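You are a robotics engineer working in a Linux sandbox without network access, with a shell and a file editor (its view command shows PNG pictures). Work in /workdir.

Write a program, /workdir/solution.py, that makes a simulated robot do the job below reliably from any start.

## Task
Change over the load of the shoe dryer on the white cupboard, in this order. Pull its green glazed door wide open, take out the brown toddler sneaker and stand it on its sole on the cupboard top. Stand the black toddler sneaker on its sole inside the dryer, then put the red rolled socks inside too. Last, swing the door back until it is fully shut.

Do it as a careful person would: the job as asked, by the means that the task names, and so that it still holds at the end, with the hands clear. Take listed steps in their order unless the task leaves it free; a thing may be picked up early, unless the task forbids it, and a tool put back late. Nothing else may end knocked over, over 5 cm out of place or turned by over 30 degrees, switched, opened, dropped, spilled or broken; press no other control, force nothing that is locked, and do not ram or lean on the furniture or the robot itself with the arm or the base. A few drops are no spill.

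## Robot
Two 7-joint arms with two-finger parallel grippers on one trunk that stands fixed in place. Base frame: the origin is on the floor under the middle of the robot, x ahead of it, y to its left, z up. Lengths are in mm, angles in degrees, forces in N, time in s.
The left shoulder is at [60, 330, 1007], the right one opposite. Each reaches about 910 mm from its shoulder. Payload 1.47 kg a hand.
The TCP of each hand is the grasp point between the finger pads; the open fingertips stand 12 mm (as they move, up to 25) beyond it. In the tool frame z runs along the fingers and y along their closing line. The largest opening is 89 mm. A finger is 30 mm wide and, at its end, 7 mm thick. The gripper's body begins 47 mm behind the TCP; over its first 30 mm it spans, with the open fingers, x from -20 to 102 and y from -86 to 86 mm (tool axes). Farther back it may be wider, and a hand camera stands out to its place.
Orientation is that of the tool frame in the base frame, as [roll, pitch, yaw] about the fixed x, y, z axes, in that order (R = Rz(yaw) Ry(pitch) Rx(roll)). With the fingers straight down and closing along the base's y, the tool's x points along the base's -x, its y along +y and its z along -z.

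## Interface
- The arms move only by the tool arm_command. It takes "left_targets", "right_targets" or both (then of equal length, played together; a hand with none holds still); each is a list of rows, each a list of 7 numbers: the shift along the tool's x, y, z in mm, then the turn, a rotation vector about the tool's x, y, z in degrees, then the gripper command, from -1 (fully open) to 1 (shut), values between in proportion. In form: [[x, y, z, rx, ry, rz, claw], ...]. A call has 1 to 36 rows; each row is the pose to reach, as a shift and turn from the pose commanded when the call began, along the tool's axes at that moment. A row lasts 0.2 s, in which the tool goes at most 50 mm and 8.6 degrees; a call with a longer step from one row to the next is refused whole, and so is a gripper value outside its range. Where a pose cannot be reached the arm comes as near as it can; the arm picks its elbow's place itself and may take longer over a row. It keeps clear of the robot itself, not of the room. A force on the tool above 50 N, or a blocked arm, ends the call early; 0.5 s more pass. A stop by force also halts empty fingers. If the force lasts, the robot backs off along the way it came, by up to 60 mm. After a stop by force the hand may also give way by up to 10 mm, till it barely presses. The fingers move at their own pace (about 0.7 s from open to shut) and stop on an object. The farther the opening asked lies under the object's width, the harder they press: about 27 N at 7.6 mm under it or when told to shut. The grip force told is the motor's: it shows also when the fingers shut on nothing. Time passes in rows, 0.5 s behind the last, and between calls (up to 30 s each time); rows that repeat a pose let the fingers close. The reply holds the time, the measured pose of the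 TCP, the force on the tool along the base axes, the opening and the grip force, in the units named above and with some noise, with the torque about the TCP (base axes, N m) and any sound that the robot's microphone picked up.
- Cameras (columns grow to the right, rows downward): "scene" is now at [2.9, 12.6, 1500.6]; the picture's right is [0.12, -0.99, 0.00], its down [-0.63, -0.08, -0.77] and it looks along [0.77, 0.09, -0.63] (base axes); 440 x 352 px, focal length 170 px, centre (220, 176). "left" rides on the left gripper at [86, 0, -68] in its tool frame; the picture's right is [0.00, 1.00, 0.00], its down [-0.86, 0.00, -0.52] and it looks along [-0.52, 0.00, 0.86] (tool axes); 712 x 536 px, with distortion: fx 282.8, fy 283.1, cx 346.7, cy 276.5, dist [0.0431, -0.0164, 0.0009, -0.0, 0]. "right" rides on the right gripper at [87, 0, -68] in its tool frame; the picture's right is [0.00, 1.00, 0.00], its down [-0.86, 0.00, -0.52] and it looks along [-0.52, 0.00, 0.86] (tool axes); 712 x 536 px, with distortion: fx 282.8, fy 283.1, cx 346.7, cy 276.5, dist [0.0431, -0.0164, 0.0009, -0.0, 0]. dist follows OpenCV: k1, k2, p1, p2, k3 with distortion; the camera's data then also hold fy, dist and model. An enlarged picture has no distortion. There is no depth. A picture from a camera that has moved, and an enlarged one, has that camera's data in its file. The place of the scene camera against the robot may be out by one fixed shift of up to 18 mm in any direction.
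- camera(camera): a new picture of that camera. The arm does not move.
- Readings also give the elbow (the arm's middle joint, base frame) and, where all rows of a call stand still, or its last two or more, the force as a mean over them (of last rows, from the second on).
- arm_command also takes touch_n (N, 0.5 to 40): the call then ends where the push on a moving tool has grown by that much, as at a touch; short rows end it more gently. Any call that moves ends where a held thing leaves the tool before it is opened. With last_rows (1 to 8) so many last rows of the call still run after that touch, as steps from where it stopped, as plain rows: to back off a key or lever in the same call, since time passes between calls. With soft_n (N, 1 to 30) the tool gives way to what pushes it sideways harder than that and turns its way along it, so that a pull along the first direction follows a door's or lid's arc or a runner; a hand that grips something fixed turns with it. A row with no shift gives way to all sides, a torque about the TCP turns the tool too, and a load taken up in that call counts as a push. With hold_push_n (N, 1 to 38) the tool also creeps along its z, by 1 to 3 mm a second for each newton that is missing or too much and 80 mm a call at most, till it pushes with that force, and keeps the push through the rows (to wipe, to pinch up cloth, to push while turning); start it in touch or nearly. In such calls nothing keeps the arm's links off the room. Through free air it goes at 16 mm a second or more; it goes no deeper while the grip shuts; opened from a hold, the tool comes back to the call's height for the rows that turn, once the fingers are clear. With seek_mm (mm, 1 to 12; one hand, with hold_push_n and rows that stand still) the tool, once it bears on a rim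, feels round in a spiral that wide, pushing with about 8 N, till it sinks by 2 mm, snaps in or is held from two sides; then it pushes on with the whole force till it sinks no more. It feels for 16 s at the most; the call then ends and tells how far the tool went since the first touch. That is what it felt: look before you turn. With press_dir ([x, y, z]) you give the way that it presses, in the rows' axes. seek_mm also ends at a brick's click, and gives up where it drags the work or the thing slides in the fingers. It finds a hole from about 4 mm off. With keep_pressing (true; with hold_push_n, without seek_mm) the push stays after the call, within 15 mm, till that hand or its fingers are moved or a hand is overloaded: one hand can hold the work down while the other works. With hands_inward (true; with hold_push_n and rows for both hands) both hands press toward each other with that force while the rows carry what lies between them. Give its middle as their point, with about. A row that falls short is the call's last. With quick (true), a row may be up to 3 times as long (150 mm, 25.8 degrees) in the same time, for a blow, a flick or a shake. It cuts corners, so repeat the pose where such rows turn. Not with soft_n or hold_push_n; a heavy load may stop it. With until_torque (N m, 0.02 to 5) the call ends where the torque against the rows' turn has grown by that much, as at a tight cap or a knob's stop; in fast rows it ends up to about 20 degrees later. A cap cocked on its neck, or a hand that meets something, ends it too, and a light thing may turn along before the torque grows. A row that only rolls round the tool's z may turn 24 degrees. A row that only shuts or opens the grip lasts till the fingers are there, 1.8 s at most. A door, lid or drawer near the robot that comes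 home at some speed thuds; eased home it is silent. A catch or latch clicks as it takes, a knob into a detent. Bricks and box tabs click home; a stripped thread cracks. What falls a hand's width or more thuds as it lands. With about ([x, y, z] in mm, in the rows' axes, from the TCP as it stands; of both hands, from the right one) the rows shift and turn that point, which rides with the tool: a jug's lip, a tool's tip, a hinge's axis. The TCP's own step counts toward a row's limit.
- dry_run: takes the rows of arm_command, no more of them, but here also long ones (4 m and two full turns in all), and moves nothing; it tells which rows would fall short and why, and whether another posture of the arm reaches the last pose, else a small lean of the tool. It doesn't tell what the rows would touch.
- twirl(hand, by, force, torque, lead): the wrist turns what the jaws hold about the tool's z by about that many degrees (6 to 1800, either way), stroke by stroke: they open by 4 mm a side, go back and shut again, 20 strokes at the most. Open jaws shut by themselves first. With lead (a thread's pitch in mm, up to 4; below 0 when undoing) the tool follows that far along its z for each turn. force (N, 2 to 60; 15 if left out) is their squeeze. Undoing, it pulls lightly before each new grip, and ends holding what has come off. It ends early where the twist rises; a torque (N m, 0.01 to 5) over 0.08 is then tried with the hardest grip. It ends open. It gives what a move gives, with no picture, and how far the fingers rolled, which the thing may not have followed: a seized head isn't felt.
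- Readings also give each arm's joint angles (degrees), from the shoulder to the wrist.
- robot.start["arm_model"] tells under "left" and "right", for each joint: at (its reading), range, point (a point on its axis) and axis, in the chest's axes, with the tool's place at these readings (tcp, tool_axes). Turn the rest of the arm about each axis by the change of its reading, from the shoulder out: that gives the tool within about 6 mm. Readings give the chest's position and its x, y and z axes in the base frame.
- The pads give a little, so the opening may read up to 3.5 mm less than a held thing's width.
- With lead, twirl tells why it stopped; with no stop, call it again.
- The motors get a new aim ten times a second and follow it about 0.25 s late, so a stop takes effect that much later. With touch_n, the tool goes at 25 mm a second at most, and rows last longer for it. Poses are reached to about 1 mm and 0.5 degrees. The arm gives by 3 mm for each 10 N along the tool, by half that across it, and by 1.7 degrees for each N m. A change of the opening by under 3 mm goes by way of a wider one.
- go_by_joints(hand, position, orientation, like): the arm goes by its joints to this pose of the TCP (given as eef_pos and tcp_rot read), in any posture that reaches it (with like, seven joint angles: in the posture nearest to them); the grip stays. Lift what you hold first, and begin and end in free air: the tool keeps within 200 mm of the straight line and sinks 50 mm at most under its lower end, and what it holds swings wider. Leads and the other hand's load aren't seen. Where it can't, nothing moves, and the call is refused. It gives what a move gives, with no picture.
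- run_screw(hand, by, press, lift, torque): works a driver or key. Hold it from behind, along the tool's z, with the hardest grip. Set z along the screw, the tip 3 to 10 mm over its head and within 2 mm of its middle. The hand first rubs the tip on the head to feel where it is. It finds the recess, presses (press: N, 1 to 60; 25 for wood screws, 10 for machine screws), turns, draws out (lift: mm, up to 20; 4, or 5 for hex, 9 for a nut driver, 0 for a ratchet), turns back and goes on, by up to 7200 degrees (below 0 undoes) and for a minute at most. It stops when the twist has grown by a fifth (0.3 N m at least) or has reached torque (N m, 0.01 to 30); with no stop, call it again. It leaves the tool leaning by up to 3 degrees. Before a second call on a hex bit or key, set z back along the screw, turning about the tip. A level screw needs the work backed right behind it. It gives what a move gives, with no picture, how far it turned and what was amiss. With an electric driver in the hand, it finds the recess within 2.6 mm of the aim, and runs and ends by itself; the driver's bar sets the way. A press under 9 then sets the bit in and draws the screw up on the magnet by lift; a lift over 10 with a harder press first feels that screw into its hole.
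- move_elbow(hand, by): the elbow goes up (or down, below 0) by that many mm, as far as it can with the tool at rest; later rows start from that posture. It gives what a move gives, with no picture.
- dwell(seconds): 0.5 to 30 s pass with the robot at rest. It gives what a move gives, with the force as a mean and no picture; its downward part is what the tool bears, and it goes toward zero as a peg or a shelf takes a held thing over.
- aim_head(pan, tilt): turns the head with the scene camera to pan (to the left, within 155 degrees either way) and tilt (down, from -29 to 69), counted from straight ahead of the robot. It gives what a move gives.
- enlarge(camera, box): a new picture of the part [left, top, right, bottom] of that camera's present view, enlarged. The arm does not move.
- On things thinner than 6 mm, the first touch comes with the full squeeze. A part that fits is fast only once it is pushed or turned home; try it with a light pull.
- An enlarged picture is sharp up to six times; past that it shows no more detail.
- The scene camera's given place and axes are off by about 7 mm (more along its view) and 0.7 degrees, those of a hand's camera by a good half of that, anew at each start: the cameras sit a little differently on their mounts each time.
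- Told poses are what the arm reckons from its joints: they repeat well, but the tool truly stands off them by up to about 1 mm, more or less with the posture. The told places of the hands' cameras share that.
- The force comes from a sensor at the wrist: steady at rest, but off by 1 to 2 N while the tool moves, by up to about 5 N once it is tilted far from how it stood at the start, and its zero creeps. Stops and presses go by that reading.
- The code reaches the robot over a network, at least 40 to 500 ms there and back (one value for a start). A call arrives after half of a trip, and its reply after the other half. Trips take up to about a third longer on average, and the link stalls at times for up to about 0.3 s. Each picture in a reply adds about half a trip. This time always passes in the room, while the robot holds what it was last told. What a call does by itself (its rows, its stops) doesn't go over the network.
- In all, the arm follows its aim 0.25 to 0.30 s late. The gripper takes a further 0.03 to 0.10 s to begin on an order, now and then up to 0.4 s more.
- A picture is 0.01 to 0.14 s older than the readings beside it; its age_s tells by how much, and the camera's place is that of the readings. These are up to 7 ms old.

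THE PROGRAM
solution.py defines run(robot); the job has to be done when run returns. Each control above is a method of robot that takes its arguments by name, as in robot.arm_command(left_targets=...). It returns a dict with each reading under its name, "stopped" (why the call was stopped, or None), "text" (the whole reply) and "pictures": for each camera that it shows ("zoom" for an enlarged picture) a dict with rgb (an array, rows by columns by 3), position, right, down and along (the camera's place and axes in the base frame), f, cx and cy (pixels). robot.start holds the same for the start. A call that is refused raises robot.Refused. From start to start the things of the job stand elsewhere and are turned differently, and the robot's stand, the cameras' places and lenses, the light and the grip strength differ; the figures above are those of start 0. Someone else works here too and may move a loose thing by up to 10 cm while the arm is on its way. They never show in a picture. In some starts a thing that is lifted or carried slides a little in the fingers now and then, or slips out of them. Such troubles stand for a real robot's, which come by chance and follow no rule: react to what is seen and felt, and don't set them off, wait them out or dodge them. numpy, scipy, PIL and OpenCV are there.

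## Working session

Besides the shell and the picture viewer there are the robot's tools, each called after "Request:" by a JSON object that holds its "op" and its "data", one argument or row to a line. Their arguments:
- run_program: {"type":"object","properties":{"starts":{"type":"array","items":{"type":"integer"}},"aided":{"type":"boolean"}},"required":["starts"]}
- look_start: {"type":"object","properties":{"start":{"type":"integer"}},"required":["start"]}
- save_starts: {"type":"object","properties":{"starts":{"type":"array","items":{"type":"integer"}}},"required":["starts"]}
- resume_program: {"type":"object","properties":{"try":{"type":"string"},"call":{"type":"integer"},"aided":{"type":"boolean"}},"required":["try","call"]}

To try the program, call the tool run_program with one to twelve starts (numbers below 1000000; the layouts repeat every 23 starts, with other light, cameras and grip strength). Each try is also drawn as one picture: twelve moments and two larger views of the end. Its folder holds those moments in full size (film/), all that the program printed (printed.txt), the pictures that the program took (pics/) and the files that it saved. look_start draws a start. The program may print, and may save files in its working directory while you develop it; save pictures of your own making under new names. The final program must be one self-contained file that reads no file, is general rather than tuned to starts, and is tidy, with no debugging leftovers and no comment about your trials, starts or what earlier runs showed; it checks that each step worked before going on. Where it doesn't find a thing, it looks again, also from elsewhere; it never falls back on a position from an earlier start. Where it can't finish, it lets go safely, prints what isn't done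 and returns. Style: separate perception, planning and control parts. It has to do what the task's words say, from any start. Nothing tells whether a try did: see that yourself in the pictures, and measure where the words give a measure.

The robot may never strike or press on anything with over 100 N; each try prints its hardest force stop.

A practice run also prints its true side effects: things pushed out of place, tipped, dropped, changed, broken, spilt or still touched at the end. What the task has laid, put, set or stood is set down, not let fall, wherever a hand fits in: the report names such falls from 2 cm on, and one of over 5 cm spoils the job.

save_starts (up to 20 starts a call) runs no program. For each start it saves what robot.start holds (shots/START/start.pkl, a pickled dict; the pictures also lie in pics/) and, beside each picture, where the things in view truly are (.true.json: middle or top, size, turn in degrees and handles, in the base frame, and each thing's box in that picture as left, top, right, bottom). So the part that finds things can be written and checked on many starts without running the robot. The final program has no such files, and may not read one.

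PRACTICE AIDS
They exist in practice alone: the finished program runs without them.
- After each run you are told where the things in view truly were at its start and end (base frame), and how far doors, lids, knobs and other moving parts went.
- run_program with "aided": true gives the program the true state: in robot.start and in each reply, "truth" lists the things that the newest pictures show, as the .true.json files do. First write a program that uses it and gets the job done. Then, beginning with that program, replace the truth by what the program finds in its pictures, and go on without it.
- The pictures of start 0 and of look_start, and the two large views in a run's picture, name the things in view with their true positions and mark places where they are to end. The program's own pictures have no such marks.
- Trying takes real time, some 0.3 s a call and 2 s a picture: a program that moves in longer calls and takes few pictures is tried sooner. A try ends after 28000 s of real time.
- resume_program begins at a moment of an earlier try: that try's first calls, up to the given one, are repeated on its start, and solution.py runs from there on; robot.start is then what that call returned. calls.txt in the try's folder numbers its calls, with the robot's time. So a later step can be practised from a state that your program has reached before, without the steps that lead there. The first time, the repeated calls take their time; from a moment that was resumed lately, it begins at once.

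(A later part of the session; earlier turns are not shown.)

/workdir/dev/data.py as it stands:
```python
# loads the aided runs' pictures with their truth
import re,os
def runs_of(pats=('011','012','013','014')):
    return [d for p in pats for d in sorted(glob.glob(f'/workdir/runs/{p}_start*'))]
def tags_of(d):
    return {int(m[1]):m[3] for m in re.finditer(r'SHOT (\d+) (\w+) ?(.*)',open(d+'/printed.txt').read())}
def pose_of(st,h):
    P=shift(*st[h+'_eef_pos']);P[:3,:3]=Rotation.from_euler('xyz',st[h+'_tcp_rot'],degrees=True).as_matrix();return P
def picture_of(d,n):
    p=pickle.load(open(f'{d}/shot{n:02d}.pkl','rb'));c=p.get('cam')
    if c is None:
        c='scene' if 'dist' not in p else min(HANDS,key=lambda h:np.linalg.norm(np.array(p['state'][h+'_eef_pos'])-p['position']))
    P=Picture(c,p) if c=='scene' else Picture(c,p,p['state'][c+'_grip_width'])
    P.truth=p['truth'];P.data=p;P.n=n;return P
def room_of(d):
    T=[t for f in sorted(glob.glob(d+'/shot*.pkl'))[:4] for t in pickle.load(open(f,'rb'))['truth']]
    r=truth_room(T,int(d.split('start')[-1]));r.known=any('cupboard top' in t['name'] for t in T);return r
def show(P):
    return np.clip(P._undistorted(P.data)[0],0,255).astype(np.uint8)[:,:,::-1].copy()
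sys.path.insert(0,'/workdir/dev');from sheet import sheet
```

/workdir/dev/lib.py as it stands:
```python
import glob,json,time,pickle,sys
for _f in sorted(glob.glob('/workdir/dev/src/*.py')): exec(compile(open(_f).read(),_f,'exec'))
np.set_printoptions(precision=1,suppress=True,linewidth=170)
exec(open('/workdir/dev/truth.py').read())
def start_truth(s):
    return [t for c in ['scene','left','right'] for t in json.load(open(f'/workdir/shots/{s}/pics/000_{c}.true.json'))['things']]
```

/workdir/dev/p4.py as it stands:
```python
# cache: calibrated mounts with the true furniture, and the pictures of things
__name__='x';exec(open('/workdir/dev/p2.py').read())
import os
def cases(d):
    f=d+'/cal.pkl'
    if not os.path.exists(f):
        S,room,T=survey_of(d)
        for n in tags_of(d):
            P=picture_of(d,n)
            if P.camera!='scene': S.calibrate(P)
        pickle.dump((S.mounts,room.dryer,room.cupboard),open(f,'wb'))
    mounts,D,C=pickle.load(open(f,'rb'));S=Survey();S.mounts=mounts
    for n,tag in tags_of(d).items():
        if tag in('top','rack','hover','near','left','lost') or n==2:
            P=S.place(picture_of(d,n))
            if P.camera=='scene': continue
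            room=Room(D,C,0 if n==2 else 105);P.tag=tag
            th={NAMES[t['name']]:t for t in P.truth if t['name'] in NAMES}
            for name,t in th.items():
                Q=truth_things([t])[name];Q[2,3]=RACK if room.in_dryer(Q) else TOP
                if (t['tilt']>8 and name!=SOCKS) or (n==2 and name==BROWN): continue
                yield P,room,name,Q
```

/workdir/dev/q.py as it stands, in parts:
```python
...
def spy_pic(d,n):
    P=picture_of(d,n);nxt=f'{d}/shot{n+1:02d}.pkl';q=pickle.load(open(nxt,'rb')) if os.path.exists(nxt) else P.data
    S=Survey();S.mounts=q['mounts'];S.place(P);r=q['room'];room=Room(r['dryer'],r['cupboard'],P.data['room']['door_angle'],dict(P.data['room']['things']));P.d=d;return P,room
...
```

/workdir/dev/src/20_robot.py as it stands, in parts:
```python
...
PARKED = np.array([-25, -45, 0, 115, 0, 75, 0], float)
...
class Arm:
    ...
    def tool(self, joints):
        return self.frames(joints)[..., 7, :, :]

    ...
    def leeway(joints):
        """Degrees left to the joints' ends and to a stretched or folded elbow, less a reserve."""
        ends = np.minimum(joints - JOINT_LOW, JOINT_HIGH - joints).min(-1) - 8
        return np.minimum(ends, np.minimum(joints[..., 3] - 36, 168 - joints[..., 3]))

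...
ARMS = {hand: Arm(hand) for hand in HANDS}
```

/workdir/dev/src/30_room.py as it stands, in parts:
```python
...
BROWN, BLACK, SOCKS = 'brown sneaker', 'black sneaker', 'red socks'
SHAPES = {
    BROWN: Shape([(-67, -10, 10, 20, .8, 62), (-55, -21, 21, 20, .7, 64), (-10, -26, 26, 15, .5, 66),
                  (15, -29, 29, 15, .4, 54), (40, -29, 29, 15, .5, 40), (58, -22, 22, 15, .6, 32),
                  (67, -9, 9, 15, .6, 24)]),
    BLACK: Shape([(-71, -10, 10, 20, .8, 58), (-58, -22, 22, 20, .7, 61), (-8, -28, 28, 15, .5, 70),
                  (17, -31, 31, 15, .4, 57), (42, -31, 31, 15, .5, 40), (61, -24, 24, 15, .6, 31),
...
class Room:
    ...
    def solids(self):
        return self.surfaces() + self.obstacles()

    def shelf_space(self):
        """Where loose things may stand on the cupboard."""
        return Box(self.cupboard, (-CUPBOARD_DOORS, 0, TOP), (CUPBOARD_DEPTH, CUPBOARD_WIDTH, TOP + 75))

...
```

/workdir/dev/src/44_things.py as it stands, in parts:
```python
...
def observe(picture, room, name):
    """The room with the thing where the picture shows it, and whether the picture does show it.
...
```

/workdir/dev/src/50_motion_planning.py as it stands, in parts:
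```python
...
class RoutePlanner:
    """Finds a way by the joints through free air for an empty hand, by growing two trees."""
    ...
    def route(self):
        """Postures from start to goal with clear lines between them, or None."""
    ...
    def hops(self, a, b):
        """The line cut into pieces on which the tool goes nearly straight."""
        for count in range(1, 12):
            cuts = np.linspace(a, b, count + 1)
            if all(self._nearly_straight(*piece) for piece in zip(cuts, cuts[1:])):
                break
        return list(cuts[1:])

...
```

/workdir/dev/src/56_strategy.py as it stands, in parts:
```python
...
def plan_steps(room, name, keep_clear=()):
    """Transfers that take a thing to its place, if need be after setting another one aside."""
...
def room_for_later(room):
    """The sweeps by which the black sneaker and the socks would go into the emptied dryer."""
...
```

```bash
cd /workdir; cat dev/src/56_strategy.py dev/src/58_view_planning.py dev/src/60_control.py dev/spy.py dev/q.py
```

```text
# ======================================================================================
# Planning: where things go, and in which steps
# ======================================================================================

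GOOD_COST, EXTRA_STEP_COST = 38.0, 8.0
RACK_SIDE = {BLACK: -130.0, SOCKS: -275.0}


def free_spots(room, name, poses, wanted_gap):
    """Those of the poses at which the thing stands free, and their costs."""
    gap = SHAPES[name].balls.at(poses).gap(room.without(name).obstacles(), wanted_gap)
    return poses[gap > 12], crowding(gap[gap > 12], wanted_gap)


def rack_spots(room, name):
    """Places on the rack, clear of the shut door."""
    yaws = [end + yaw for end in (0, 180) for yaw in (-30, -15, 0, 15, 30, 45)]
    depth, side, yaw = np.array(list(product((0, 15, 45, 90), range(-320, -80, 20), yaws))).T
    front = transform(turn('z', yaw), SHAPES[name].points)[..., 0].min(1)
    poses = room.dryer @ planar(36 + depth - front, side, RACK, yaw)
    poses, costs = free_spots(room, name, poses, 45.0)
    local = invert(room.dryer) @ poses
    front = transform(local, SHAPES[name].points)[..., 0].min(1)
    return poses, (costs + np.abs(front - 51) / 20 + 2 * np.abs(local[:, 1, 0])
                   + np.abs(local[:, 1, 3] - RACK_SIDE[name]) / 30)


def top_spots(room, name, keep_clear=()):
    """Places on the cupboard beside the dryer, clear of the door's swing and of the sweeps."""
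    x, y, yaw = np.array(list(product(range(38, 330, 19), range(45, 330, 19), range(0, 360, 15)))).T
    local = planar(x, y, TOP, yaw)
    outline = transform(local, SHAPES[name].points)
    edge = np.minimum(outline[..., 0].min(1) + 18, outline[..., 1].min(1) - 5)
    from_hinge = transform(invert(room.dryer) @ room.cupboard, outline)
    beside = (from_hinge[..., 1] < -DRYER_WIDTH - 12).all(1)
    poses, costs = free_spots(room, name, room.cupboard @ local[beside & (edge > 0)], 55.0)
    outline = transform(invert(room.cupboard) @ poses, SHAPES[name].points)
    costs += np.maximum(0, 40 - (outline[..., :2] + (18, 0)).min((1, 2))) ** 2 / 150
    for sweep in keep_clear:
        low = sweep.centres[:, 2] - sweep.radii < TOP + SHAPES[name].height + 20
        centres = transform(invert(poses), sweep.centres[low])
        gap = (SHAPES[name].solid(np.eye(4)).distance(centres) - sweep.radii[low]).min(1)
        costs += np.interp(gap, (-15, HAND_MARGIN, 12, 35), (22, 14, 5, 0))
    return poses, costs


def in_place(room, name):
    """Whether the thing stands where it belongs, and out of the door's way."""
    pose = room.things[name]
    depth, side, _ = transform(invert(room.dryer) @ pose, SHAPES[name].points).T
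    if name != BROWN:
        return room.in_dryer(pose) and depth.min() > DOOR_THICKNESS + 3
    x, y, _ = transform(invert(room.cupboard) @ pose, SHAPES[name].points).T
    return side.max() < -DRYER_WIDTH and x.min() > -CUPBOARD_DOORS - 8 and y.min() > -8


def deliver(room, name, keep_clear):
    """The Transfer that takes a thing straight to its place, or None."""
    spots = top_spots(room, name, keep_clear) if name == BROWN else rack_spots(room, name)
    return CarryPlanner(room, name).plan(*spots, SLIGHT_SKEW)


def restage(room, name):
    """A Transfer to a place on the cupboard from which the thing goes well into the dryer."""
    planner, grasps = CarryPlanner(room, name), GRASPS[name]
    (spots, costs), (rack, rack_costs) = top_spots(room, name), rack_spots(room, name)
    onward = np.full(len(spots), np.inf)
    for index in np.flatnonzero(grasps.flat & (grasps.square_cost < 12)):
        square = grasps.square[index]
        picks = planner.stance_costs(spots @ square, OPEN)
        places = planner.stance_costs(rack @ square, OPEN)
        for hand in HANDS:
            detour = heading_costs(hand, spots @ square)
            onward = np.minimum(onward, grasps.square_cost[index] + picks[hand] + detour
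                                + (places[hand] + rack_costs).min(initial=np.inf))
    keep = np.isfinite(onward)
    transfer = planner.plan(spots[keep], costs[keep] / 3 + onward[keep], MOST_SKEW)
    if transfer:
        transfer.cost -= onward[(spots == transfer.goal).all((1, 2))].min()
    return transfer


def heading_costs(hand, poses):
    """Cost of fingers that do not point away from the shoulder."""
    away = poses[:, :3, 3] - ARMS[hand].shoulder
    headings = [np.degrees(np.arctan2(v[:, 1], v[:, 0])) for v in (away, poses[:, :3, 2])]
    return (wrap(headings[0] - headings[1]) / 25) ** 2


def total_cost(steps):
    return sum(step.cost + EXTRA_STEP_COST for step in steps) - EXTRA_STEP_COST if steps else np.inf


def own_steps(room, name, keep_clear=()):
    """Transfers of the thing itself that take it to its place; none if there is no way."""
    direct = deliver(room, name, keep_clear)
    steps = [direct] if direct else []
    if total_cost(steps) < GOOD_COST or name == BROWN:
        return steps
    first = restage(room, name)
    second = first and deliver(room.with_thing(name, first.goal), name, keep_clear)
    return min(steps, [first, second] if second else [], key=total_cost)


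def plan_steps(room, name, keep_clear=()):
    """Transfers that take a thing to its place, if need be after setting another one aside."""
    steps = own_steps(room, name, keep_clear)
    for other in (SOCKS, BROWN, BLACK):
        if total_cost(steps) < 2 * GOOD_COST:
            break
        if other == name or room.in_dryer(room.things[other]):
            continue
        unhindered = own_steps(room.without(other), name)
        if total_cost(unhindered) > total_cost(steps) - 30 or not unhindered:
            continue
        spots = top_spots(room, other, [step.sweep() for step in unhindered])
        aside = CarryPlanner(room, other).plan(*spots, MOST_SKEW)
        rest = aside and own_steps(room.with_thing(other, aside.goal), name)
        steps = min(steps, [aside, *rest] if rest else [], key=total_cost)
    return steps


def room_for_later(room):
    """The sweeps by which the black sneaker and the socks would go into the emptied dryer."""
    room, sweeps = room.without(BROWN), []
    for name in (BLACK, SOCKS):
        steps = own_steps(room, name)
        sweeps += [step.sweep() for step in steps]
        room = room.with_thing(name, steps[-1].goal) if steps else room.without(name)
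    return sweeps


# ======================================================================================
# Planning: views
# ======================================================================================

SIGHT_BELOW_FINGERS = 16.0


def plan_view(room, target, directions, distances, hands=HANDS):
    """A Motion that sets a hand's camera at a distance from the target, with a free sight of it.

    directions are (heading, pitch) of the line of sight, the most wanted first.
    """
    solids, blinds = room.solids(), room.blinds()
    motions = []
    for rank, ((heading, pitch), distance) in enumerate(product(directions, distances)):
        eye = target - pointing(heading, pitch)[:3, 2] * distance
        tool = (shift(*eye) @ pointing(heading, pitch - SIGHT_BELOW_FINGERS)
                @ shift(*-CAMERA_MOUNT[:3, 3]))
        sight = Balls(np.linspace(eye, target, 20)[:-2], np.zeros(18))
        if sight.gap(blinds) < 25 or hand_balls(OPEN).at(tool).gap(solids) < 35:
            continue
        for hand in hands:
            motion = fit_posture(hand, {'view': Leg([tool, tool], OPEN, solids)}, PARKED)
            if motion:
                motions.append(replace(motion, cost=motion.cost + rank))
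    return cheapest(motions)


def plan_front_view(room, turned=0.0):
    """A view of the whole shut door."""
    heading = yaw_of(room.dryer) + turned
    return plan_view(room, transform(room.dryer, (-30, -DRYER_WIDTH / 2, HANDLE[2])),
                     [(heading + side, pitch) for pitch in (30, 40) for side in (0, 20, 35)],
                     (280, 330, 230), HANDS[:1])


def plan_top_view(room, turned=0.0):
    """A view of the cupboard top beside the dryer."""
    heading = yaw_of(room.dryer) + turned
    return plan_view(room, transform(room.dryer, (130, -540, TOP)),
                     [(heading + side, pitch) for pitch in (62, 50) for side in (10, -10, 30)],
                     (370, 440), HANDS[:1])


def plan_rack_view(room, turned=0.0):
    """A view into the dryer."""
    heading = yaw_of(room.dryer) + turned
    return plan_view(room, transform(room.dryer, (110, -210, RACK)),
                     [(heading + side, pitch) for pitch in (48, 38) for side in (0, 20, -20)],
                     (280, 350))


# ======================================================================================
# Control
# ======================================================================================

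ROW_TIME, MOST_ROWS = 0.2, 36


def timed(waypoints, speed, turn_rate):
    """One pose a row along the waypoints, easing in and out."""
    poses = np.array(waypoints)
    far, turned = separation(poses[:-1], poses[1:])
    rows = np.maximum(far / speed, turned / turn_rate) / ROW_TIME
    marks = np.r_[0, np.cumsum(rows + 1e-9)]
    count = int(np.ceil(marks[-1] + 1))
    pace = np.minimum(1, np.minimum(np.arange(count) + 1, np.arange(count, 0, -1)) / 2)
    out = []
    for mark in np.cumsum(pace) / pace.sum() * marks[-1]:
        i = min(np.searchsorted(marks, mark), len(rows)) - 1
        out.append(blend(poses[i], poses[i + 1], (mark - marks[i]) / (marks[i + 1] - marks[i])))
    return np.array(out)


class Body:
    """The robot's calls, in terms of poses and openings."""

    def __init__(self, robot):
        self.robot, self.readings = robot, robot.start
        self.claw = {hand: -1.0 for hand in HANDS}

    def pose(self, hand):
        pose = shift(*self.readings[hand + '_eef_pos'])
        angles = self.readings[hand + '_tcp_rot']
        pose[:3, :3] = Rotation.from_euler('xyz', angles, degrees=True).as_matrix()
        return pose

    def joints(self, hand):
        return np.array(self.readings[hand + '_joint angles'], float)

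    def other_joints(self, hand):
        return self.joints(HANDS[hand == HANDS[0]])

    def opening(self, hand):
        return self.readings[hand + '_grip_width']

    def force(self, hand):
        return np.array(self.readings[hand + '_force'], float)

    def holds(self, hand):
        """Whether the shut fingers have something thicker than the door's handle between them."""
        return self.claw[hand] == 1 and self.opening(hand) > 20

    def heard(self, sound):
        return any(line.startswith('heard') and sound in line for line in self.readings['text'].split('\n'))

    def picture(self, camera, box=None):
        reply = self.robot.enlarge(camera=camera, box=box) if box else self.robot.camera(camera=camera)
        data, = reply['pictures'].values()
        return Picture(camera, data, self.opening(camera) if camera in HANDS else OPEN)

    def aim_head(self, pan, tilt):
        self._call(self.robot.aim_head, pan=pan, tilt=tilt)

    def _call(self, control, **arguments):
        try:
            self.readings = control(**arguments)
        except self.robot.Refused as refusal:
            raise Failure(f'a move was refused: {refusal}') from refusal
        return self.readings['stopped']

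    def _rows(self, hand, poses, **options):
        relative = invert(self.pose(hand)) @ poses
        rows = np.c_[relative[:, :3, 3], rotation_vector(relative),
                     np.full(len(poses), self.claw[hand])]
        return self._call(self.robot.arm_command, **{hand + '_targets': rows.tolist()}, **options)

    def move(self, hand, waypoints, speed=200.0, turn_rate=38.0, **options):
        """Take the tool through the waypoints; returns why it was stopped, or None."""
        poses = timed([self.pose(hand), *waypoints], speed, turn_rate)
        for part in np.array_split(poses, int(np.ceil(len(poses) / MOST_ROWS))):
            stopped = self._rows(hand, part, **options)
            if stopped:
                return stopped
        return None

    def grip(self, hand, opening):
        """Send the fingers to an opening, and return the one that they reach."""
        self.claw[hand] = float(np.clip(1 - 2 * opening / OPEN, -1, 1))
        self._rows(hand, self.pose(hand)[None])
        return self.opening(hand)

    def relax(self, hand):
        """Give way to what pushes on the tool."""
        for _ in range(3):
            if np.linalg.norm(self.force(hand)) > 7:
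                self._rows(hand, moved(self.pose(hand), self.force(hand) * 0.1)[None])

    def hop(self, hand, joints):
        """Go by the joints to a posture close by."""
        pose = ARMS[hand].tool(joints)
        angles = Rotation.from_matrix(pose[:3, :3]).as_euler('xyz', degrees=True)
        return self._call(self.robot.go_by_joints, hand=hand, position=pose[:3, 3].tolist(),
                          orientation=angles.tolist(), like=joints.tolist())

    def travel(self, hand, goal, solids, better_avoided=()):
        """Take an empty hand through free air to a posture."""
        for _ in range(4):
            for blocks in [*solids, *better_avoided], solids:
                planner = RoutePlanner(hand, self.opening(hand), blocks, self.other_joints(hand),
                                       self.joints(hand), goal)
                route = planner.route()
                if route:
                    break
            else:
                break
            for joints in [hop for a, b in zip(route, route[1:]) for hop in planner.hops(a, b)]:
                if self.hop(hand, joints) or np.abs(self.joints(hand) - joints).max() > 20:
                    break
            else:
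                return
        raise Failure(f'the {hand} arm found no free way')


# ---- development only: log calls, save pictures, compare with the truth
import pickle,time
np.set_printoptions(precision=1,suppress=True,linewidth=170)
_log=open('log.txt','w',buffering=1)
def L(*a): print(*a,file=_log)
def B(*a): print(*a);L(*a)
_st={'n':0,'truth':None,'last':None}
def _err(a,b):
    e=invert(b)@a;return np.r_[e[:2,3],yaw_of(e)]
def _true(name):
    return next((t for t in _st['truth'] or [] if NAMES.get(t['name'])==name),None)
_call=Body._call
def call(self,control,**a):
    r=_call(self,control,**a);R=self.readings
    if 'pan' in a: return r
    h=a.get('hand') or ('left' if 'left_targets' in a else 'right')
    extra=[l for l in R['text'].split('\n') if not l.startswith(('left_','right_','clock','chest','head','left joints','right joints'))]
    L(R['clock'],h[0],'J' if 'hand' in a else len(a.get(h+'_targets',[])),R[h+'_eef_pos'],'F',R[h+'_force'],'w',R[h+'_grip_width'],R[h+'_finger_force'],*[e[:110] for e in extra])
    _st['truth']=R.get('truth')
    if R[h+'_finger_force']>10:
        for t in R.get('truth') or []:
            if t['name'] in NAMES and np.linalg.norm(np.array(t['centre'])-R[h+'_eef_pos'])<75: L('      T',t['name'][-14:],t['centre'],t['yaw'],'tilt',t['tilt'],t['foot_top_z'],'in hand',transform(invert(self.pose(h)),t['centre']))
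    if r and 'as much as was asked' not in r: B('  STOP',R['clock'],r[:90])
    return r
Body._call=call
def picture(self,camera,box=None):
    r=self.robot.enlarge(camera=camera,box=box) if box else self.robot.camera(camera=camera)
    p,=r['pictures'].values();_st['truth']=r.get('truth');f=sys._getframe(1);tag=[]
    while f and len(tag)<3:
        if f.f_code.co_name not in('look','<genexpr>','<lambda>','g'): tag.append(f.f_code.co_name)
        f=f.f_back
    job=_st['job']
    pickle.dump({**p,'cam':camera,'state':{k:v for k,v in self.readings.items() if k not in('pictures','text','truth')},'truth':r.get('truth'),'mounts':job.survey.mounts,
       'room':job.room and dict(dryer=job.room.dryer,cupboard=job.room.cupboard,door_angle=job.room.door_angle,things=dict(job.room.things)),'transfer':_st['last']},open(f"shot{_st['n']:02d}.pkl",'wb'))
    L('   SHOT',_st['n'],camera,'<'.join(tag));_st['n']+=1
    return Picture(camera,p,self.opening(camera) if camera in HANDS else OPEN)
Body.picture=picture
import sys
def _wrap(name,after):
    f=getattr(Job,name)
    def g(self,*a,**k):
        _st['job']=self;r=f(self,*a,**k);after(self,r,*a,**k);return r
    setattr(Job,name,g)
def a_fit(j,r,p,body,*a):
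    T=_st['truth'] or [];e=''
    if body=='dryer' and any(t['name']=='shoe dryer door' for t in T): e=_err(j.room.dryer,truth_dryer(T)[0])
    for t in T:
        if body=='cupboard' and 'cupboard top' in t['name']: e=_err(j.room.cupboard,planar(*t['top'][:2],0,t['yaw']+90)@shift(-230,-650,0))
    (L if r and (isinstance(e,str) or p.camera=='scene' or np.abs(e).max()<5) else B)('  fit',body,p.camera,r,e)
_wrap('fit',a_fit)
_observe=observe
def observe(p,room,name):
    new,shown=_observe(p,room,name);t=_true(name)
    if name in room.things and name not in new.things: B('  GONE',name,'shot',_st['n']-1)
    if shown:
        e='';Q=new.things[name]
        if t:
            e=_err(Q,truth_things([t])[name])
            if name==SOCKS: e=_err(Q@turn('z',180*(abs(e[2])>90)),truth_things([t])[name]);e[2]=(e[2]+90)%180-90
        far=separation(room.things[name],Q) if name in room.things else (0,0)
        bad=(t and (np.abs(e/(8,8,8)).max()>1 or (t['tilt']>15 and name!=SOCKS))) or max(far)>15
        (B if bad else L)('  seen',name,'shot',_st['n']-1,'err',e,'tilt',t and t['tilt'],'changed',np.array(far),'judge %.2f %.2f'%Sighting(p,new,name,Q[:3,3]+(0,0,30)).judge(Q))
    return new,shown
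_fda=find_door_angle
def find_door_angle(p,room):
    a=_fda(p,room);t=[t['now'] for t in _st['truth'] or [] if t['name']=='shoe dryer door']
    (B if a is None or abs(a-room.door_angle)>3 else L)('  door',p.camera,'seen',a,'expected %.1f'%room.door_angle,'true',t,'shot',_st['n']-1);return a
_co=Job.carry_out
def carry_out(self,T):
    m=T.motion;z=m.hold[:3,2];_st['last']=dict(name=T.name,hold=m.hold,hand=m.hand,goal=T.goal)
    B('PLAN t%.0f'%self.body.readings['clock'],T.name[:5],m.hand[0],'c%.0f x%.0f h%.0f p%.0f'%(T.cost,*m.hold[[0,2],3],np.degrees(np.arctan2(-z[2],z[0]))),'sk%.0f'%separation(invert(T.start)@m.legs['reach'].waypoints[-1],m.hold)[1],'in' if self.room.in_dryer(T.goal) else 'top')
    _co(self,T)
Job.carry_out=carry_out
_init=Job.__init__
def init(self,robot): _init(self,robot);_st['job']=self
Job.__init__=init
# loaders for runs made with spy.py
__name__='x';exec(open('/workdir/dev/p4.py').read())
def spy_runs(first=13,last=999): return [d for d in sorted(glob.glob('/workdir/runs/*_start*')) if first<=int(d.split('/')[-1][:3])<=last and os.path.exists(d+'/log.txt')]
def spy_tags(d): return {int(m[1]):m[3] for m in re.finditer(r'SHOT (\d+) (\w+) ?(.*)',open(d+'/log.txt').read())}
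def spy_pic(d,n):
    P=picture_of(d,n);nxt=f'{d}/shot{n+1:02d}.pkl';q=pickle.load(open(nxt,'rb')) if os.path.exists(nxt) else P.data
    S=Survey();S.mounts=q['mounts'];S.place(P);r=q['room'];room=Room(r['dryer'],r['cupboard'],P.data['room']['door_angle'],dict(P.data['room']['things']));P.d=d;return P,room
def true_poses(P,room):
    for t in P.truth or []:
        if t['name'] in NAMES:
            name=NAMES[t['name']];Q=truth_things([t])[name];z=RACK if room.in_dryer(Q) else TOP
            if (t['tilt']>8 and name!=SOCKS) or abs(Q[2,3]-z)>9 or (room.door_angle<60 and name==BROWN): continue
            Q[2,3]=z;yield name,Q
def all_cases(names=SHAPES,first=12):
    if first<=12:
      for d in runs_of(('012',)):
        for P,room,name,Q in cases(d):
            P.d=d
            if name in names: yield P,room,name,Q
    for d in spy_runs(first):
        for n,tag in spy_tags(d).items():
            if n<4 or tag.startswith(('overview','pick_up','put_down','check_door','move_by')): continue
            P,room=spy_pic(d,n);P.tag=tag[:8]
            for name,Q in true_poses(P,room):
                if name in names: yield P,room,name,Q
def crop(P,s,poses,label,size=200):
    im=show(P);c=P.pixels(poses[0][:3,3]+(0,0,30)).astype(int);r=int(100*s.scale);pair=[]
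    for base in(im,np.uint8(np.dstack([128+s.evidence*120]*3))):
        for pose,col in zip(poses,((0,255,0),(0,0,255),(255,0,0))):
            if pose is None: continue
            m,part=s.silhouette(pose);cs,_=cv2.findContours(m,cv2.RETR_EXTERNAL,cv2.CHAIN_APPROX_NONE,offset=(int(part[1].start),int(part[0].start)));cv2.drawContours(base,cs,-1,col,1)
        M=np.array([[size/2/r,0,size/2-c[0]*size/2/r],[0,size/2/r,size/2-c[1]*size/2/r]]);pair.append(cv2.warpAffine(base,M,(size,size)))
    im=np.hstack(pair);cv2.putText(im,label,(3,14),0,.5,(0,255,255),1);return im
```

```bash
cd /workdir; cat runs/015_start20/printed.txt; tail -60 runs/015_start20/log.txt | cut -c1-200; cat dev/p4.py; cat dev/truth.py
```

```text
  fit dryer right True [-5.1 -0.5  0.7]
PLAN t70 brown r c17 x15 h26 p147 sk0 top
Stopped, as the right arm found no free way. Not done: stand the brown sneaker on the cupboard; stand the black sneaker in the dryer; put the socks into the dryer; check the load; shut the door
15.2 r J [432.2, -238.6, 1219.2] F [-0.2, -0.1, 0.4] w 88.7 0.1
17.2 r J [274.5, -6.5, 1019.8] F [-0.3, 0.0, 0.7] w 88.7 0.0
   SHOT 3 right views<survey_room<run
  fit dryer right True [-5.1 -0.5  0.7]
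20.1 r J [400.0, -92.5, 1053.3] F [-0.3, 0.3, 0.3] w 88.7 0.1
22.2 r J [508.5, -304.8, 1018.0] F [-0.1, 0.5, 0.3] w 88.7 0.0
   SHOT 4 right views<survey_room<run
  fit cupboard right True [-0.8  0.   0. ]
  seen black sneaker shot 4 err [-2.   0.8 -0.5] tilt 0 changed [0 0] judge 1.01 0.84
  seen red socks shot 4 err [ 1.8 -3.6  0.5] tilt 0 changed [0 0] judge 1.02 0.98
27.4 r J [443.6, -67.6, 1037.4] F [0.1, 0.0, 0.0] w 88.7 0.2
28.9 r J [467.4, -102.2, 1007.9] F [-0.1, 0.0, 0.5] w 88.7 0.1
   SHOT 5 right move_by_handle<open_door<run
  fit dryer right True [-1.5  0.3  0.1]
30.9 r 1 [467.3, -101.9, 1008.4] F [-0.1, 0.0, 0.4] w 50.0 0.0
32.1 r 3 [496.4, -99.7, 980.9] F [0.0, 0.2, 0.4] w 50.0 0.1
33.9 r 2 [517.1, -99.6, 959.3] F [-0.3, 0.2, 0.5] w 50.0 0.2
35.2 r 1 [516.9, -99.9, 959.1] F [-0.5, -1.4, 0.7] w 12.1 27.6
38.4 r 13 [313.2, -7.9, 959.0] F [6.0, 6.3, 0.2] w 12.1 27.7
40.5 r 1 [312.9, -7.6, 959.0] F [-0.1, -0.3, 0.3] w 49.6 0.0
41.7 r 3 [271.8, 19.9, 1008.1] F [0.1, -0.1, 0.1] w 49.6 0.1
   SHOT 6 right check_door<move_by_handle<open_door
  door right seen 34.75 expected 35.0 true [34.8] shot 6
44.8 r J [327.2, 66.6, 1179.3] F [-0.3, 0.5, 0.4] w 49.6 0.0
46.3 r J [449.7, -215.1, 1241.0] F [0.1, 0.2, 0.1] w 49.6 0.1
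47.8 r J [357.9, -469.5, 1283.1] F [0.1, -0.1, 0.0] w 49.6 0.0
49.1 l 1 [358.5, 469.1, 1282.8] F [-0.4, -0.9, 0.3] w 70.0 0.0
50.7 l J [460.0, 323.6, 1227.7] F [-0.2, -0.2, 0.3] w 70.0 0.1
53.2 l J [453.8, 101.6, 1158.5] F [0.0, -0.4, 0.0] w 70.0 0.0
55.2 l 3 [452.7, 100.7, 1124.6] F [0.0, -0.2, 0.3] w 70.0 0.1
57.2 l 2 [453.3, 101.2, 1088.8] F [-0.2, 0.0, -0.3] w 70.0 0.0
58.4 l 1 [453.4, 101.2, 1088.8] F [0.1, 0.0, 0.1] w 28.4 0.1
61.9 l 14 [364.4, 310.0, 1088.7] F [0.3, 0.0, -0.2] w 28.4 0.2
63.1 l 1 [364.6, 310.0, 1088.9] F [0.1, -0.2, -0.3] w 70.0 0.0
64.3 l 3 [364.9, 309.4, 1159.1] F [0.2, -0.2, -0.3] w 70.0 0.1
   SHOT 7 left check_door<move_by_edge<open_door
  door left seen 105.75 expected 104.0 true [103.8] shot 7
66.7 l J [387.8, 110.1, 1184.2] F [0.0, -1.2, 0.3] w 70.0 0.0
68.5 l J [448.8, 60.3, 986.9] F [-0.4, -1.1, 0.3] w 70.0 0.1
69.8 l 1 [448.7, 60.5, 986.6] F [-0.3, -0.9, 0.1] w 88.7 0.0
   SHOT 8 left views<find<bring
  seen brown sneaker shot 8 err [ 2.3  0.9 -0. ] tilt 0 changed [0 0] judge 0.98 0.91
  seen red socks shot 8 err [-0.2 -3.6  0.5] tilt 0 changed [2. 0.] judge 0.91 0.99
PLAN t70 brown r c17 x15 h26 p147 sk0 top
75.8 l J [490.5, 240.2, 1182.7] F [-0.7, -1.1, -0.2] w 88.7 0.1
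78.1 l J [358.4, 468.8, 1282.5] F [-0.5, -0.9, 0.2] w 88.7 0.0
82.7 r J [651.2, -164.8, 1319.7] F [-0.1, 0.6, 0.6] w 49.6 0.0
86.9 r J [593.9, 79.4, 1373.9] F [0.4, 0.6, 0.6] w 49.6 0.0
90.9 r J [608.8, 15.4, 1315.2] F [-0.2, 0.5, 0.5] w 49.6 0.0
92.9 r J [659.4, -39.2, 1335.1] F [0.1, 0.3, 0.3] w 49.6 0.1
96.0 r J [593.5, 80.1, 1373.7] F [0.0, 0.6, 0.3] w 49.6 0.1
99.9 r J [608.0, 16.3, 1314.9] F [0.0, 0.5, 0.6] w 49.6 0.1
101.9 r J [659.3, -38.7, 1334.7] F [-0.1, 0.1, 0.5] w 49.6 0.0
105.0 r J [593.9, 79.1, 1373.1] F [0.2, -0.1, 0.1] w 49.6 0.1
108.9 r J [608.8, 15.8, 1313.7] F [0.1, 0.7, 0.3] w 49.6 0.0
110.9 r J [659.2, -38.2, 1333.5] F [0.0, 0.3, 0.8] w 49.6 0.2
114.0 r J [593.6, 79.1, 1373.8] F [0.2, 0.2, 0.7] w 49.6 0.0
116.0 r J [571.8, 17.2, 1374.7] F [-0.1, 0.8, 0.4] w 49.6 0.0
118.0 r J [518.2, -167.6, 1328.4] F [0.0, 0.2, 0.4] w 49.6 0.1
119.9 r J [357.9, -469.1, 1283.1] F [0.3, 0.4, 0.2] w 49.6 0.1
# cache: calibrated mounts with the true furniture, and the pictures of things
__name__='x';exec(open('/workdir/dev/p2.py').read())
import os
def cases(d):
    f=d+'/cal.pkl'
    if not os.path.exists(f):
        S,room,T=survey_of(d)
        for n in tags_of(d):
            P=picture_of(d,n)
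            if P.camera!='scene': S.calibrate(P)
        pickle.dump((S.mounts,room.dryer,room.cupboard),open(f,'wb'))
    mounts,D,C=pickle.load(open(f,'rb'));S=Survey();S.mounts=mounts
    for n,tag in tags_of(d).items():
        if tag in('top','rack','hover','near','left','lost') or n==2:
            P=S.place(picture_of(d,n))
            if P.camera=='scene': continue
            room=Room(D,C,0 if n==2 else 105);P.tag=tag
            th={NAMES[t['name']]:t for t in P.truth if t['name'] in NAMES}
            for name,t in th.items():
                Q=truth_things([t])[name];Q[2,3]=RACK if room.in_dryer(Q) else TOP
                if (t['tilt']>8 and name!=SOCKS) or (n==2 and name==BROWN): continue
                yield P,room,name,Q
NAMES={'right toddler suede sneaker':'brown sneaker','right toddler mesh sneaker':'black sneaker','rolled socks':'red socks'}
def truth_things(things):
    return {NAMES[t['name']]:planar(t['centre'][0],t['centre'][1],t['foot_top_z'][0],t['yaw']) for t in things if t['name'] in NAMES}
def truth_dryer(things):
    d=[t for t in things if t['name']=='shoe dryer door'][0];p=np.array(d['pivot'][:2]);h=np.array(d['handles'][0][:2])-p
    return planar(*p,0,np.degrees(np.arctan2(h[1],h[0])-np.arctan2(-370,-40))+d['now']),d['now']
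CUP={0:(855,300),1:(805,200),2:(755,250),3:(855,250),4:(805,200),5:(755,350),6:(855,250),7:(855,350),8:(805,250),9:(805,250),10:(805,300),11:(755,350),12:(755,300),13:(855,450),14:(755,250),15:(755,150),17:(855,350),18:(805,400),19:(805,100),20:(755,250),21:(905,300),22:(755,250)}
def truth_room(things,s):
    D,a=truth_dryer(things)
    C=planar(CUP[s%23][0]-230,CUP[s%23][1]-650,0,0) if s%23 in CUP else D@planar(-32,-680,0,0)
    for t in things:
        if 'cupboard top' in t['name']: C=planar(*t['top'][:2],0,t['yaw']+90)@shift(-230,-650,0)
    return Room(D,C,a,truth_things(things))
KEYS={0: [366, 137, 1162, 357, -162, 1141], 1: [418, 200, 1108, 350, -177, 1175], 2: [363, 148, 1180, 346, -182, 1165], 3: [365, 139, 1092, 341, -193, 1140], 4: [369, 130, 1153, 355, -166, 1132], 5: [332, 208, 1186, 371, -123, 1096], 6: [359, 155, 1130, 365, -143, 1162], 7: [339, 197, 1191, 366, -137, 1092], 8: [378, 573, 1105, 356, -165, 1145], 9: [351, 173, 1195, 374, -117, 1173], 10: [349, 607, 1155, 349, -177, 1106], 11: [332, 208, 1193, 368, -134, 1174], 12: [362, 148, 1118, 370, -129, 1105], 13: [464, 456, 1113, 318, -43, 1158], 14: [374, 113, 1182, 359, -156, 1103], 15: [531, 79, 1124, 332, -208, 1158], 16: [380, 96, 1156, 337, -199, 1130], 17: [319, 636, 1158, 384, -72, 1155], 18: [373, 273, 1107, 486, -77, 1111], 19: [368, 133, 1196, 347, -181, 1178], 20: [374, 116, 1117, 363, -145, 1120], 21: [359, 157, 1151, 416, -201, 1091], 22: [369, 131, 1099, 335, -202, 1161]}
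def layout_of(start):
    return min(KEYS,key=lambda s:np.abs(np.array(KEYS[s])-(list(start['left_eef_pos'])+list(start['right_eef_pos']))).sum())
```

```bash
cd /workdir; tail -30 runs/015_start20/calls.txt | cut -c1-330; ls runs/015_start20 | head -40
```

```text
30 49.1 s arm_command
31 50.7 s go_by_joints
32 53.2 s go_by_joints
33 55.2 s arm_command
34 57.2 s arm_command
35 58.4 s arm_command
36 61.9 s arm_command
37 63.1 s arm_command
38 64.3 s arm_command
39 64.4 s camera
40 66.7 s go_by_joints
41 68.5 s go_by_joints
42 69.8 s arm_command
43 69.8 s camera
44 75.8 s go_by_joints
45 78.1 s go_by_joints
46 82.7 s go_by_joints
47 86.9 s go_by_joints
48 90.9 s go_by_joints
49 92.9 s go_by_joints
50 96.0 s go_by_joints
51 99.9 s go_by_joints
52 101.9 s go_by_joints
53 105.0 s go_by_joints
54 108.9 s go_by_joints
55 110.9 s go_by_joints
56 114.0 s go_by_joints
57 116.0 s go_by_joints
58 118.0 s go_by_joints
59 119.9 s go_by_joints
calls.txt
film
film.png
log.txt
pics
printed.txt
shot00.pkl
shot01.pkl
shot02.pkl
shot03.pkl
shot04.pkl
shot05.pkl
shot06.pkl
shot07.pkl
shot08.pkl
solution.py
```

```bash
cd /workdir; export OMP_NUM_THREADS=1 OPENBLAS_NUM_THREADS=1; head -30 dev/p2.py; cat > dev/r1.py <<'E'
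__name__='x';exec(open('/workdir/dev/q.py').read())
np.set_printoptions(precision=1,suppress=True,linewidth=170)
d='/workdir/runs/015_start20'
P,room=spy_pic(d,8)
for name in SHAPES: room,_=observe(P,room,name)
print(room.things.keys())
steps=plan_steps(room,BROWN,room_for_later(room))
m=steps[0].motion;print(m.hand,m.posture,m.legs['reach'].waypoints[0][:3,3])
for blocks in ([*room.solids(),room.shelf_space()],room.solids()):
    pl=RoutePlanner('right',49.6,blocks,PARKED,PARKED,m.posture);print(pl.end_gaps)
    r=pl.route()
    for a,b in zip(r,r[1:]):
        for h in pl.hops(a,b): print(h,ARMS['right'].tool(h)[:3,3],ARMS['right'].leeway(h))
        print()
E
python dev/r1.py
```

```text
exec(open('/workdir/dev/lib.py').read());exec(open('/workdir/dev/data.py').read())
def err(a,b):
    e=invert(b)@a;return np.r_[e[:2,3],yaw_of(e)]
def survey_of(d,log=lambda *a:0):
    T=room_of(d);t=time.time();S=Survey();D=find_dryer(picture_of(d,0))
    room=Room(D,D@shift(-110,-740));Pz=picture_of(d,1)
    def add(P,body,doubt,guess=None):
        nonlocal room
        S.calibrate(P);ok=S.add(P,body,getattr(room,body) if guess is None else guess,doubt,room.casing() if body=='dryer' else room.blinds())
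        room=replace(room,**{body:S.bodies[body]});log('    ',P.n,body,ok,err(S.bodies[body],getattr(T,body)),[(len(m.points),m.sought) for Q,b,m in S.found if Q is P])
    add(Pz,'dryer',40);F=picture_of(d,3);add(F,'dryer',45);top=S.calibrate(picture_of(d,2))
    C=find_cupboard([top,S.place(F)],room);log('    cup',err(C,T.cupboard));add(top,'cupboard',8,C)
    if '011' in d: add(picture_of(d,5),'dryer',12)
    log('    ',*S.mounts.values(),round(time.time()-t,1));return S,replace(room,**S.bodies),T
if __name__=='__main__':
  for d in runs_of():
    print(d);S,room,T=survey_of(d,print);out=[]
    for n,tag in tags_of(d).items():
        if tag in('door hover','door left'):
            P=S.calibrate(picture_of(d,n));a=find_door_angle(P,room);tr=[t['now'] for t in P.truth if t['name']=='shoe dryer door']
            out.append(f"{P.camera[0]}{a and round(float(a),1)}/{tr and tr[0]}")
    print('    ',*out)
dict_keys(['black sneaker', 'red socks', 'brown sneaker'])
right [ 14.6  50.4  53.9 103.4  67.8 -72.1 -58. ] [568.9  15.4 907. ]
[40.   8.9]
[  3.3 -16.1  15.  118.    7.5  14.3 -11.9] [ 605.1 -137.6 1261.4] 49.99748633382791
[ 31.6  12.9  30.1 121.   15.  -46.5 -23.7] [ 444.9  199.1 1192.2] 40.54735815190131

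[ 28.2  33.4  47.  111.7  49.2 -59.1 -43.7] [ 482.   179.3 1043.7] 27.94633306327495

[ 14.6  50.4  53.9 103.4  67.8 -72.1 -58. ] [568.9  15.4 907. ] 14.8544796742368

[40.  35.4]
[-20.7 -26.9  32.4 134.3  10.2  65.    1.1] [ 424.6 -240.2  999.5] 33.68447199453274
[-16.5  -8.9  64.9 153.6  20.4  54.9   2.2] [ 205.8 -130.   789. ] 14.368943989065485

[  4.9  21.1  53.9 127.   37.8  -2.5 -25. ] [414.7 161.5 915.6] 40.95281243965783
[ 26.2  51.   42.8 100.5  55.2 -60.  -52.2] [566.9 119.  896.2] 26.995492479112194

[ 14.6  50.4  53.9 103.4  67.8 -72.1 -58. ] [568.9  15.4 907. ] 14.8544796742368
```

```bash
cd /workdir; export OMP_NUM_THREADS=1 OPENBLAS_NUM_THREADS=1; cat dev/data.py dev/lib.py dev/sub.py; grep -n "PLAN t.* black" -A32 runs/015_start14/log.txt | cut -c1-190 | sed -n 1,75p
```

```text
# loads the aided runs' pictures with their truth
import re,os
def runs_of(pats=('011','012','013','014')):
    return [d for p in pats for d in sorted(glob.glob(f'/workdir/runs/{p}_start*'))]
def tags_of(d):
    return {int(m[1]):m[3] for m in re.finditer(r'SHOT (\d+) (\w+) ?(.*)',open(d+'/printed.txt').read())}
def pose_of(st,h):
    P=shift(*st[h+'_eef_pos']);P[:3,:3]=Rotation.from_euler('xyz',st[h+'_tcp_rot'],degrees=True).as_matrix();return P
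def picture_of(d,n):
    p=pickle.load(open(f'{d}/shot{n:02d}.pkl','rb'));c=p.get('cam')
    if c is None:
        c='scene' if 'dist' not in p else min(HANDS,key=lambda h:np.linalg.norm(np.array(p['state'][h+'_eef_pos'])-p['position']))
    P=Picture(c,p) if c=='scene' else Picture(c,p,p['state'][c+'_grip_width'])
    P.truth=p['truth'];P.data=p;P.n=n;return P
def room_of(d):
    T=[t for f in sorted(glob.glob(d+'/shot*.pkl'))[:4] for t in pickle.load(open(f,'rb'))['truth']]
    r=truth_room(T,int(d.split('start')[-1]));r.known=any('cupboard top' in t['name'] for t in T);return r
def show(P):
    return np.clip(P._undistorted(P.data)[0],0,255).astype(np.uint8)[:,:,::-1].copy()
sys.path.insert(0,'/workdir/dev');from sheet import sheet
import glob,json,time,pickle,sys
for _f in sorted(glob.glob('/workdir/dev/src/*.py')): exec(compile(open(_f).read(),_f,'exec'))
np.set_printoptions(precision=1,suppress=True,linewidth=170)
exec(open('/workdir/dev/truth.py').read())
def start_truth(s):
    return [t for c in ['scene','left','right'] for t in json.load(open(f'/workdir/shots/{s}/pics/000_{c}.true.json'))['things']]
def sub(p,a,b):
    p='/workdir/dev/'+p;s=open(p).read();assert a in s,(p,a);open(p,'w').write(s.replace(a,b))
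def cut(p,a,b,new):
    p='/workdir/dev/'+p;s=open(p).read();i=s.index(a);j=len(s) if b is None else s.index(b,i);open(p,'w').write(s[:i]+new+s[j:])
87:PLAN t117 black r c27 x-17 h46 p45 sk0 in
88-121.1 r J [811.2, -558.2, 1003.8] F [0.4, 0.0, -0.2] w 88.8 0.0
89-123.3 r J [674.3, -445.3, 999.9] F [0.3, 0.0, 0.1] w 88.8 0.1
90-124.7 r J [714.2, -294.1, 924.8] F [0.5, 0.4, -0.3] w 88.8 0.0
91-   SHOT 16 right approach<carry_out<carry_out
92-  seen black sneaker shot 16 err [-0.4 -0.1 -2. ] tilt 0 changed [2. 0.] judge 0.98 0.51
93-  seen red socks shot 16 err [ 0.3 -5.4  0. ] tilt 0 changed [1. 0.] judge 1.01 0.97
94-126.3 r 3 [712.5, -291.7, 888.3] F [0.2, 0.1, 0.3] w 88.8 0.1
95-   SHOT 17 right approach<carry_out<carry_out
96-  seen black sneaker shot 17 err [-0.4 -0.1 -2. ] tilt 0 changed [0. 0.] judge 0.98 0.48
97-  seen red socks shot 17 err [-0.7 -6.4  1.5] tilt 0 changed [1.4 1.5] judge 0.99 0.97
98-129.7 r 3 [706.8, -250.1, 846.4] F [0.4, 0.3, 0.2] w 88.8 0.1
99-   SHOT 18 right pick_up<carry_out<carry_out
100-131.6 r 1 [707.0, -250.6, 846.7] F [0.3, 0.1, 0.0] w 43.2 27.9
101-      T r mesh sneaker [703.0, -233.0, 835.0] 101.0 tilt 0 [800.0, 870.0] in hand [ 4.5 -1.1 21. ]
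102-   SHOT 19 right pick_up<carry_out<carry_out
103-132.9 r 3 [706.9, -250.0, 866.0] F [0.2, 0.3, -0.6] w 43.2 27.3
104-      T r mesh sneaker [702.0, -232.0, 855.0] 101.0 tilt 0 [819.0, 890.0] in hand [ 5.2 -1.9 20.9]
105-   SHOT 20 right pick_up<carry_out<carry_out
106-136.0 r 36 [521.0, -235.7, 936.3] F [0.4, 1.3, 0.3] w 0.0 23.3 stopped in row 13 (right hand): the held thing left the tool; the commanded pose is now the measured one
107-  STOP 136.0 stopped in row 13 (right hand): the held thing left the tool; the commanded pose is now th
108-   SHOT 21 right carry<carry_out<carry_out
109-137.5 r 1 [521.5, -237.4, 935.5] F [0.2, 0.4, 0.2] w 88.8 0.0
110-139.5 r 7 [515.5, -293.7, 992.7] F [0.2, 0.3, 0.1] w 88.8 0.0
111-   SHOT 22 right carry_out<carry_out<bring
112-  seen black sneaker shot 22 err [  0.9  -6.1 -22.5] tilt 96 changed [194.1  19.3] judge 1.00 0.74
113-  seen red socks shot 22 err [-0.7 -6.4  1.5] tilt 0 changed [1.4 0. ] judge 0.98 0.97
114:PLAN t140 black r c15 x-17 h42 p58 sk10 top
115-146.3 r J [722.9, -257.7, 924.4] F [0.4, 0.4, 0.2] w 88.8 0.1
116-   SHOT 23 right approach<carry_out<carry_out
117-  seen black sneaker shot 23 err [-10.4   1.2 174. ] tilt 96 changed [ 13.4 163.5] judge 0.98 0.67
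118-  seen red socks shot 23 err [ 1.4 -4.1  0. ] tilt 0 changed [3.1 1.5] judge 1.00 0.97
119-148.2 r 2 [721.4, -258.0, 925.8] F [0.2, 0.3, 0.0] w 88.8 0.0
120:PLAN t148 black r c24 x15 h26 p135 sk16 in
121-152.9 r J [730.9, -279.0, 924.8] F [0.1, 0.1, 0.1] w 88.8 0.0
122-   SHOT 24 right approach<carry_out<carry_out
123-  seen black sneaker shot 24 err [-14.6  -0.4 174. ] tilt 96 changed [4.5 0. ] judge 0.99 0.78
124-  seen red socks shot 24 err [-0.6 -4.1  0. ] tilt 0 changed [2. 0.] judge 1.00 0.96
125-154.7 r 4 [734.4, -281.6, 873.4] F [0.1, 0.4, 0.1] w 88.8 0.0
126-   SHOT 25 right approach<carry_out<carry_out
127-  seen black sneaker shot 25 err [-15.7  -1.3 174. ] tilt 96 changed [1.4 0. ] judge 0.99 0.78
128-158.2 r 3 [730.1, -238.2, 831.8] F [0.1, 0.1, -0.3] w 88.8 0.0
129-   SHOT 26 right pick_up<carry_out<carry_out
130-159.8 r 1 [729.9, -238.9, 832.7] F [-0.1, 0.7, 0.2] w 77.2 27.8
131-      T r mesh sneaker [711.0, -214.0, 824.0] 126.0 tilt 96 [780.0, 867.0] in hand [ 16.5 -11.   25.7]
132-   SHOT 27 right pick_up<carry_out<carry_out
133-160.9 r 1 [730.0, -239.0, 832.7] F [0.5, 0.2, 0.1] w 88.8 0.1
134-162.9 r 7 [730.9, -278.8, 924.6] F [0.1, 0.4, 0.1] w 88.8 0.0
135-   SHOT 28 right carry_out<carry_out<bring
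136-  seen black sneaker shot 28 err [-14.1  -0.3 172.5] tilt 96 changed [2.8 1.5] judge 0.99 0.77
137-  seen red socks shot 28 err [ 0.4 -4.1 -1.5] tilt 0 changed [1.  1.5] judge 1.00 0.96
138:PLAN t163 black r c21 x0 h26 p135 sk16 in
139-166.8 r J [711.6, -308.7, 1136.7] F [0.2, 0.4, 0.3] w 88.8 0.1
140-169.0 r J [573.3, -237.3, 1419.5] F [0.3, 0.2, 0.0] w 88.8 0.0
141-171.3 r J [474.3, -382.8, 1525.0] F [0.2, 0.3, -0.1] w 88.8 0.1
142-173.6 r J [622.2, -485.9, 1333.2] F [0.2, 0.6, 0.0] w 88.8 0.0
143-175.0 r J [723.2, -267.9, 925.1] F [0.1, 0.8, -0.3] w 88.8 0.0
144-   SHOT 29 right approach<carry_out<carry_out
145-  seen black sneaker shot 29 err [-11.1  -0.7 174. ] tilt 96 changed [3.  1.5] judge 0.99 0.77
146-  seen red socks shot 29 err [ 1.4 -4.1  0. ] tilt 0 changed [1.  1.5] judge 1.00 0.97
147-177.6 r 4 [725.9, -265.2, 873.9] F [0.2, 0.2, -0.1] w 88.8 0.2
148-   SHOT 30 right approach<carry_out<carry_out
149-  seen black sneaker shot 30 err [-13.1  -0.5 174. ] tilt 96 changed [2. 0.] judge 0.99 0.77
150-181.0 r 3 [719.3, -225.3, 831.5] F [0.0, 0.5, -0.1] w 88.8 0.0
151-   SHOT 31 right pick_up<carry_out<carry_out
152-182.7 r 1 [719.1, -225.3, 831.6] F [0.4, 0.4, 0.0] w 74.0 26.9
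153-      T r mesh sneaker [708.0, -213.0, 823.0] 122.0 tilt 97 [780.0, 867.0] in hand [ 5.9 -7.7 15.9]
154-   SHOT 32 right pick_up<carry_out<carry_out
155-184.0 r 3 [718.9, -224.0, 852.2] F [0.3, 0.4, -0.9] w 74.0 26.3
156-      T r mesh sneaker [708.0, -211.0, 844.0] 121.0 tilt 97 [800.0, 888.0] in hand [ 6.4 -7.5 16.1]
157-   SHOT 33 right pick_up<carry_out<carry_out
158-191.9 r 36 [684.6, 129.9, 881.0] F [0.2, 0.1, -0.9] w 70.7 23.2
159-      T r mesh sneaker [698.0, 140.0, 869.0] 14.0 tilt 90 [829.0, 910.0] in hand [  1.1 -10.2  17.9]
160-   SHOT 34 right put_down<carry<carry_out
161-193.5 r 11 [685.6, 129.6, 874.1] F [0.3, 0.5, 0.3] w 70.7 23.5 stopped in row 4 (right hand): the force on the tool changed by as much as was asked; the commanded pose now l
```

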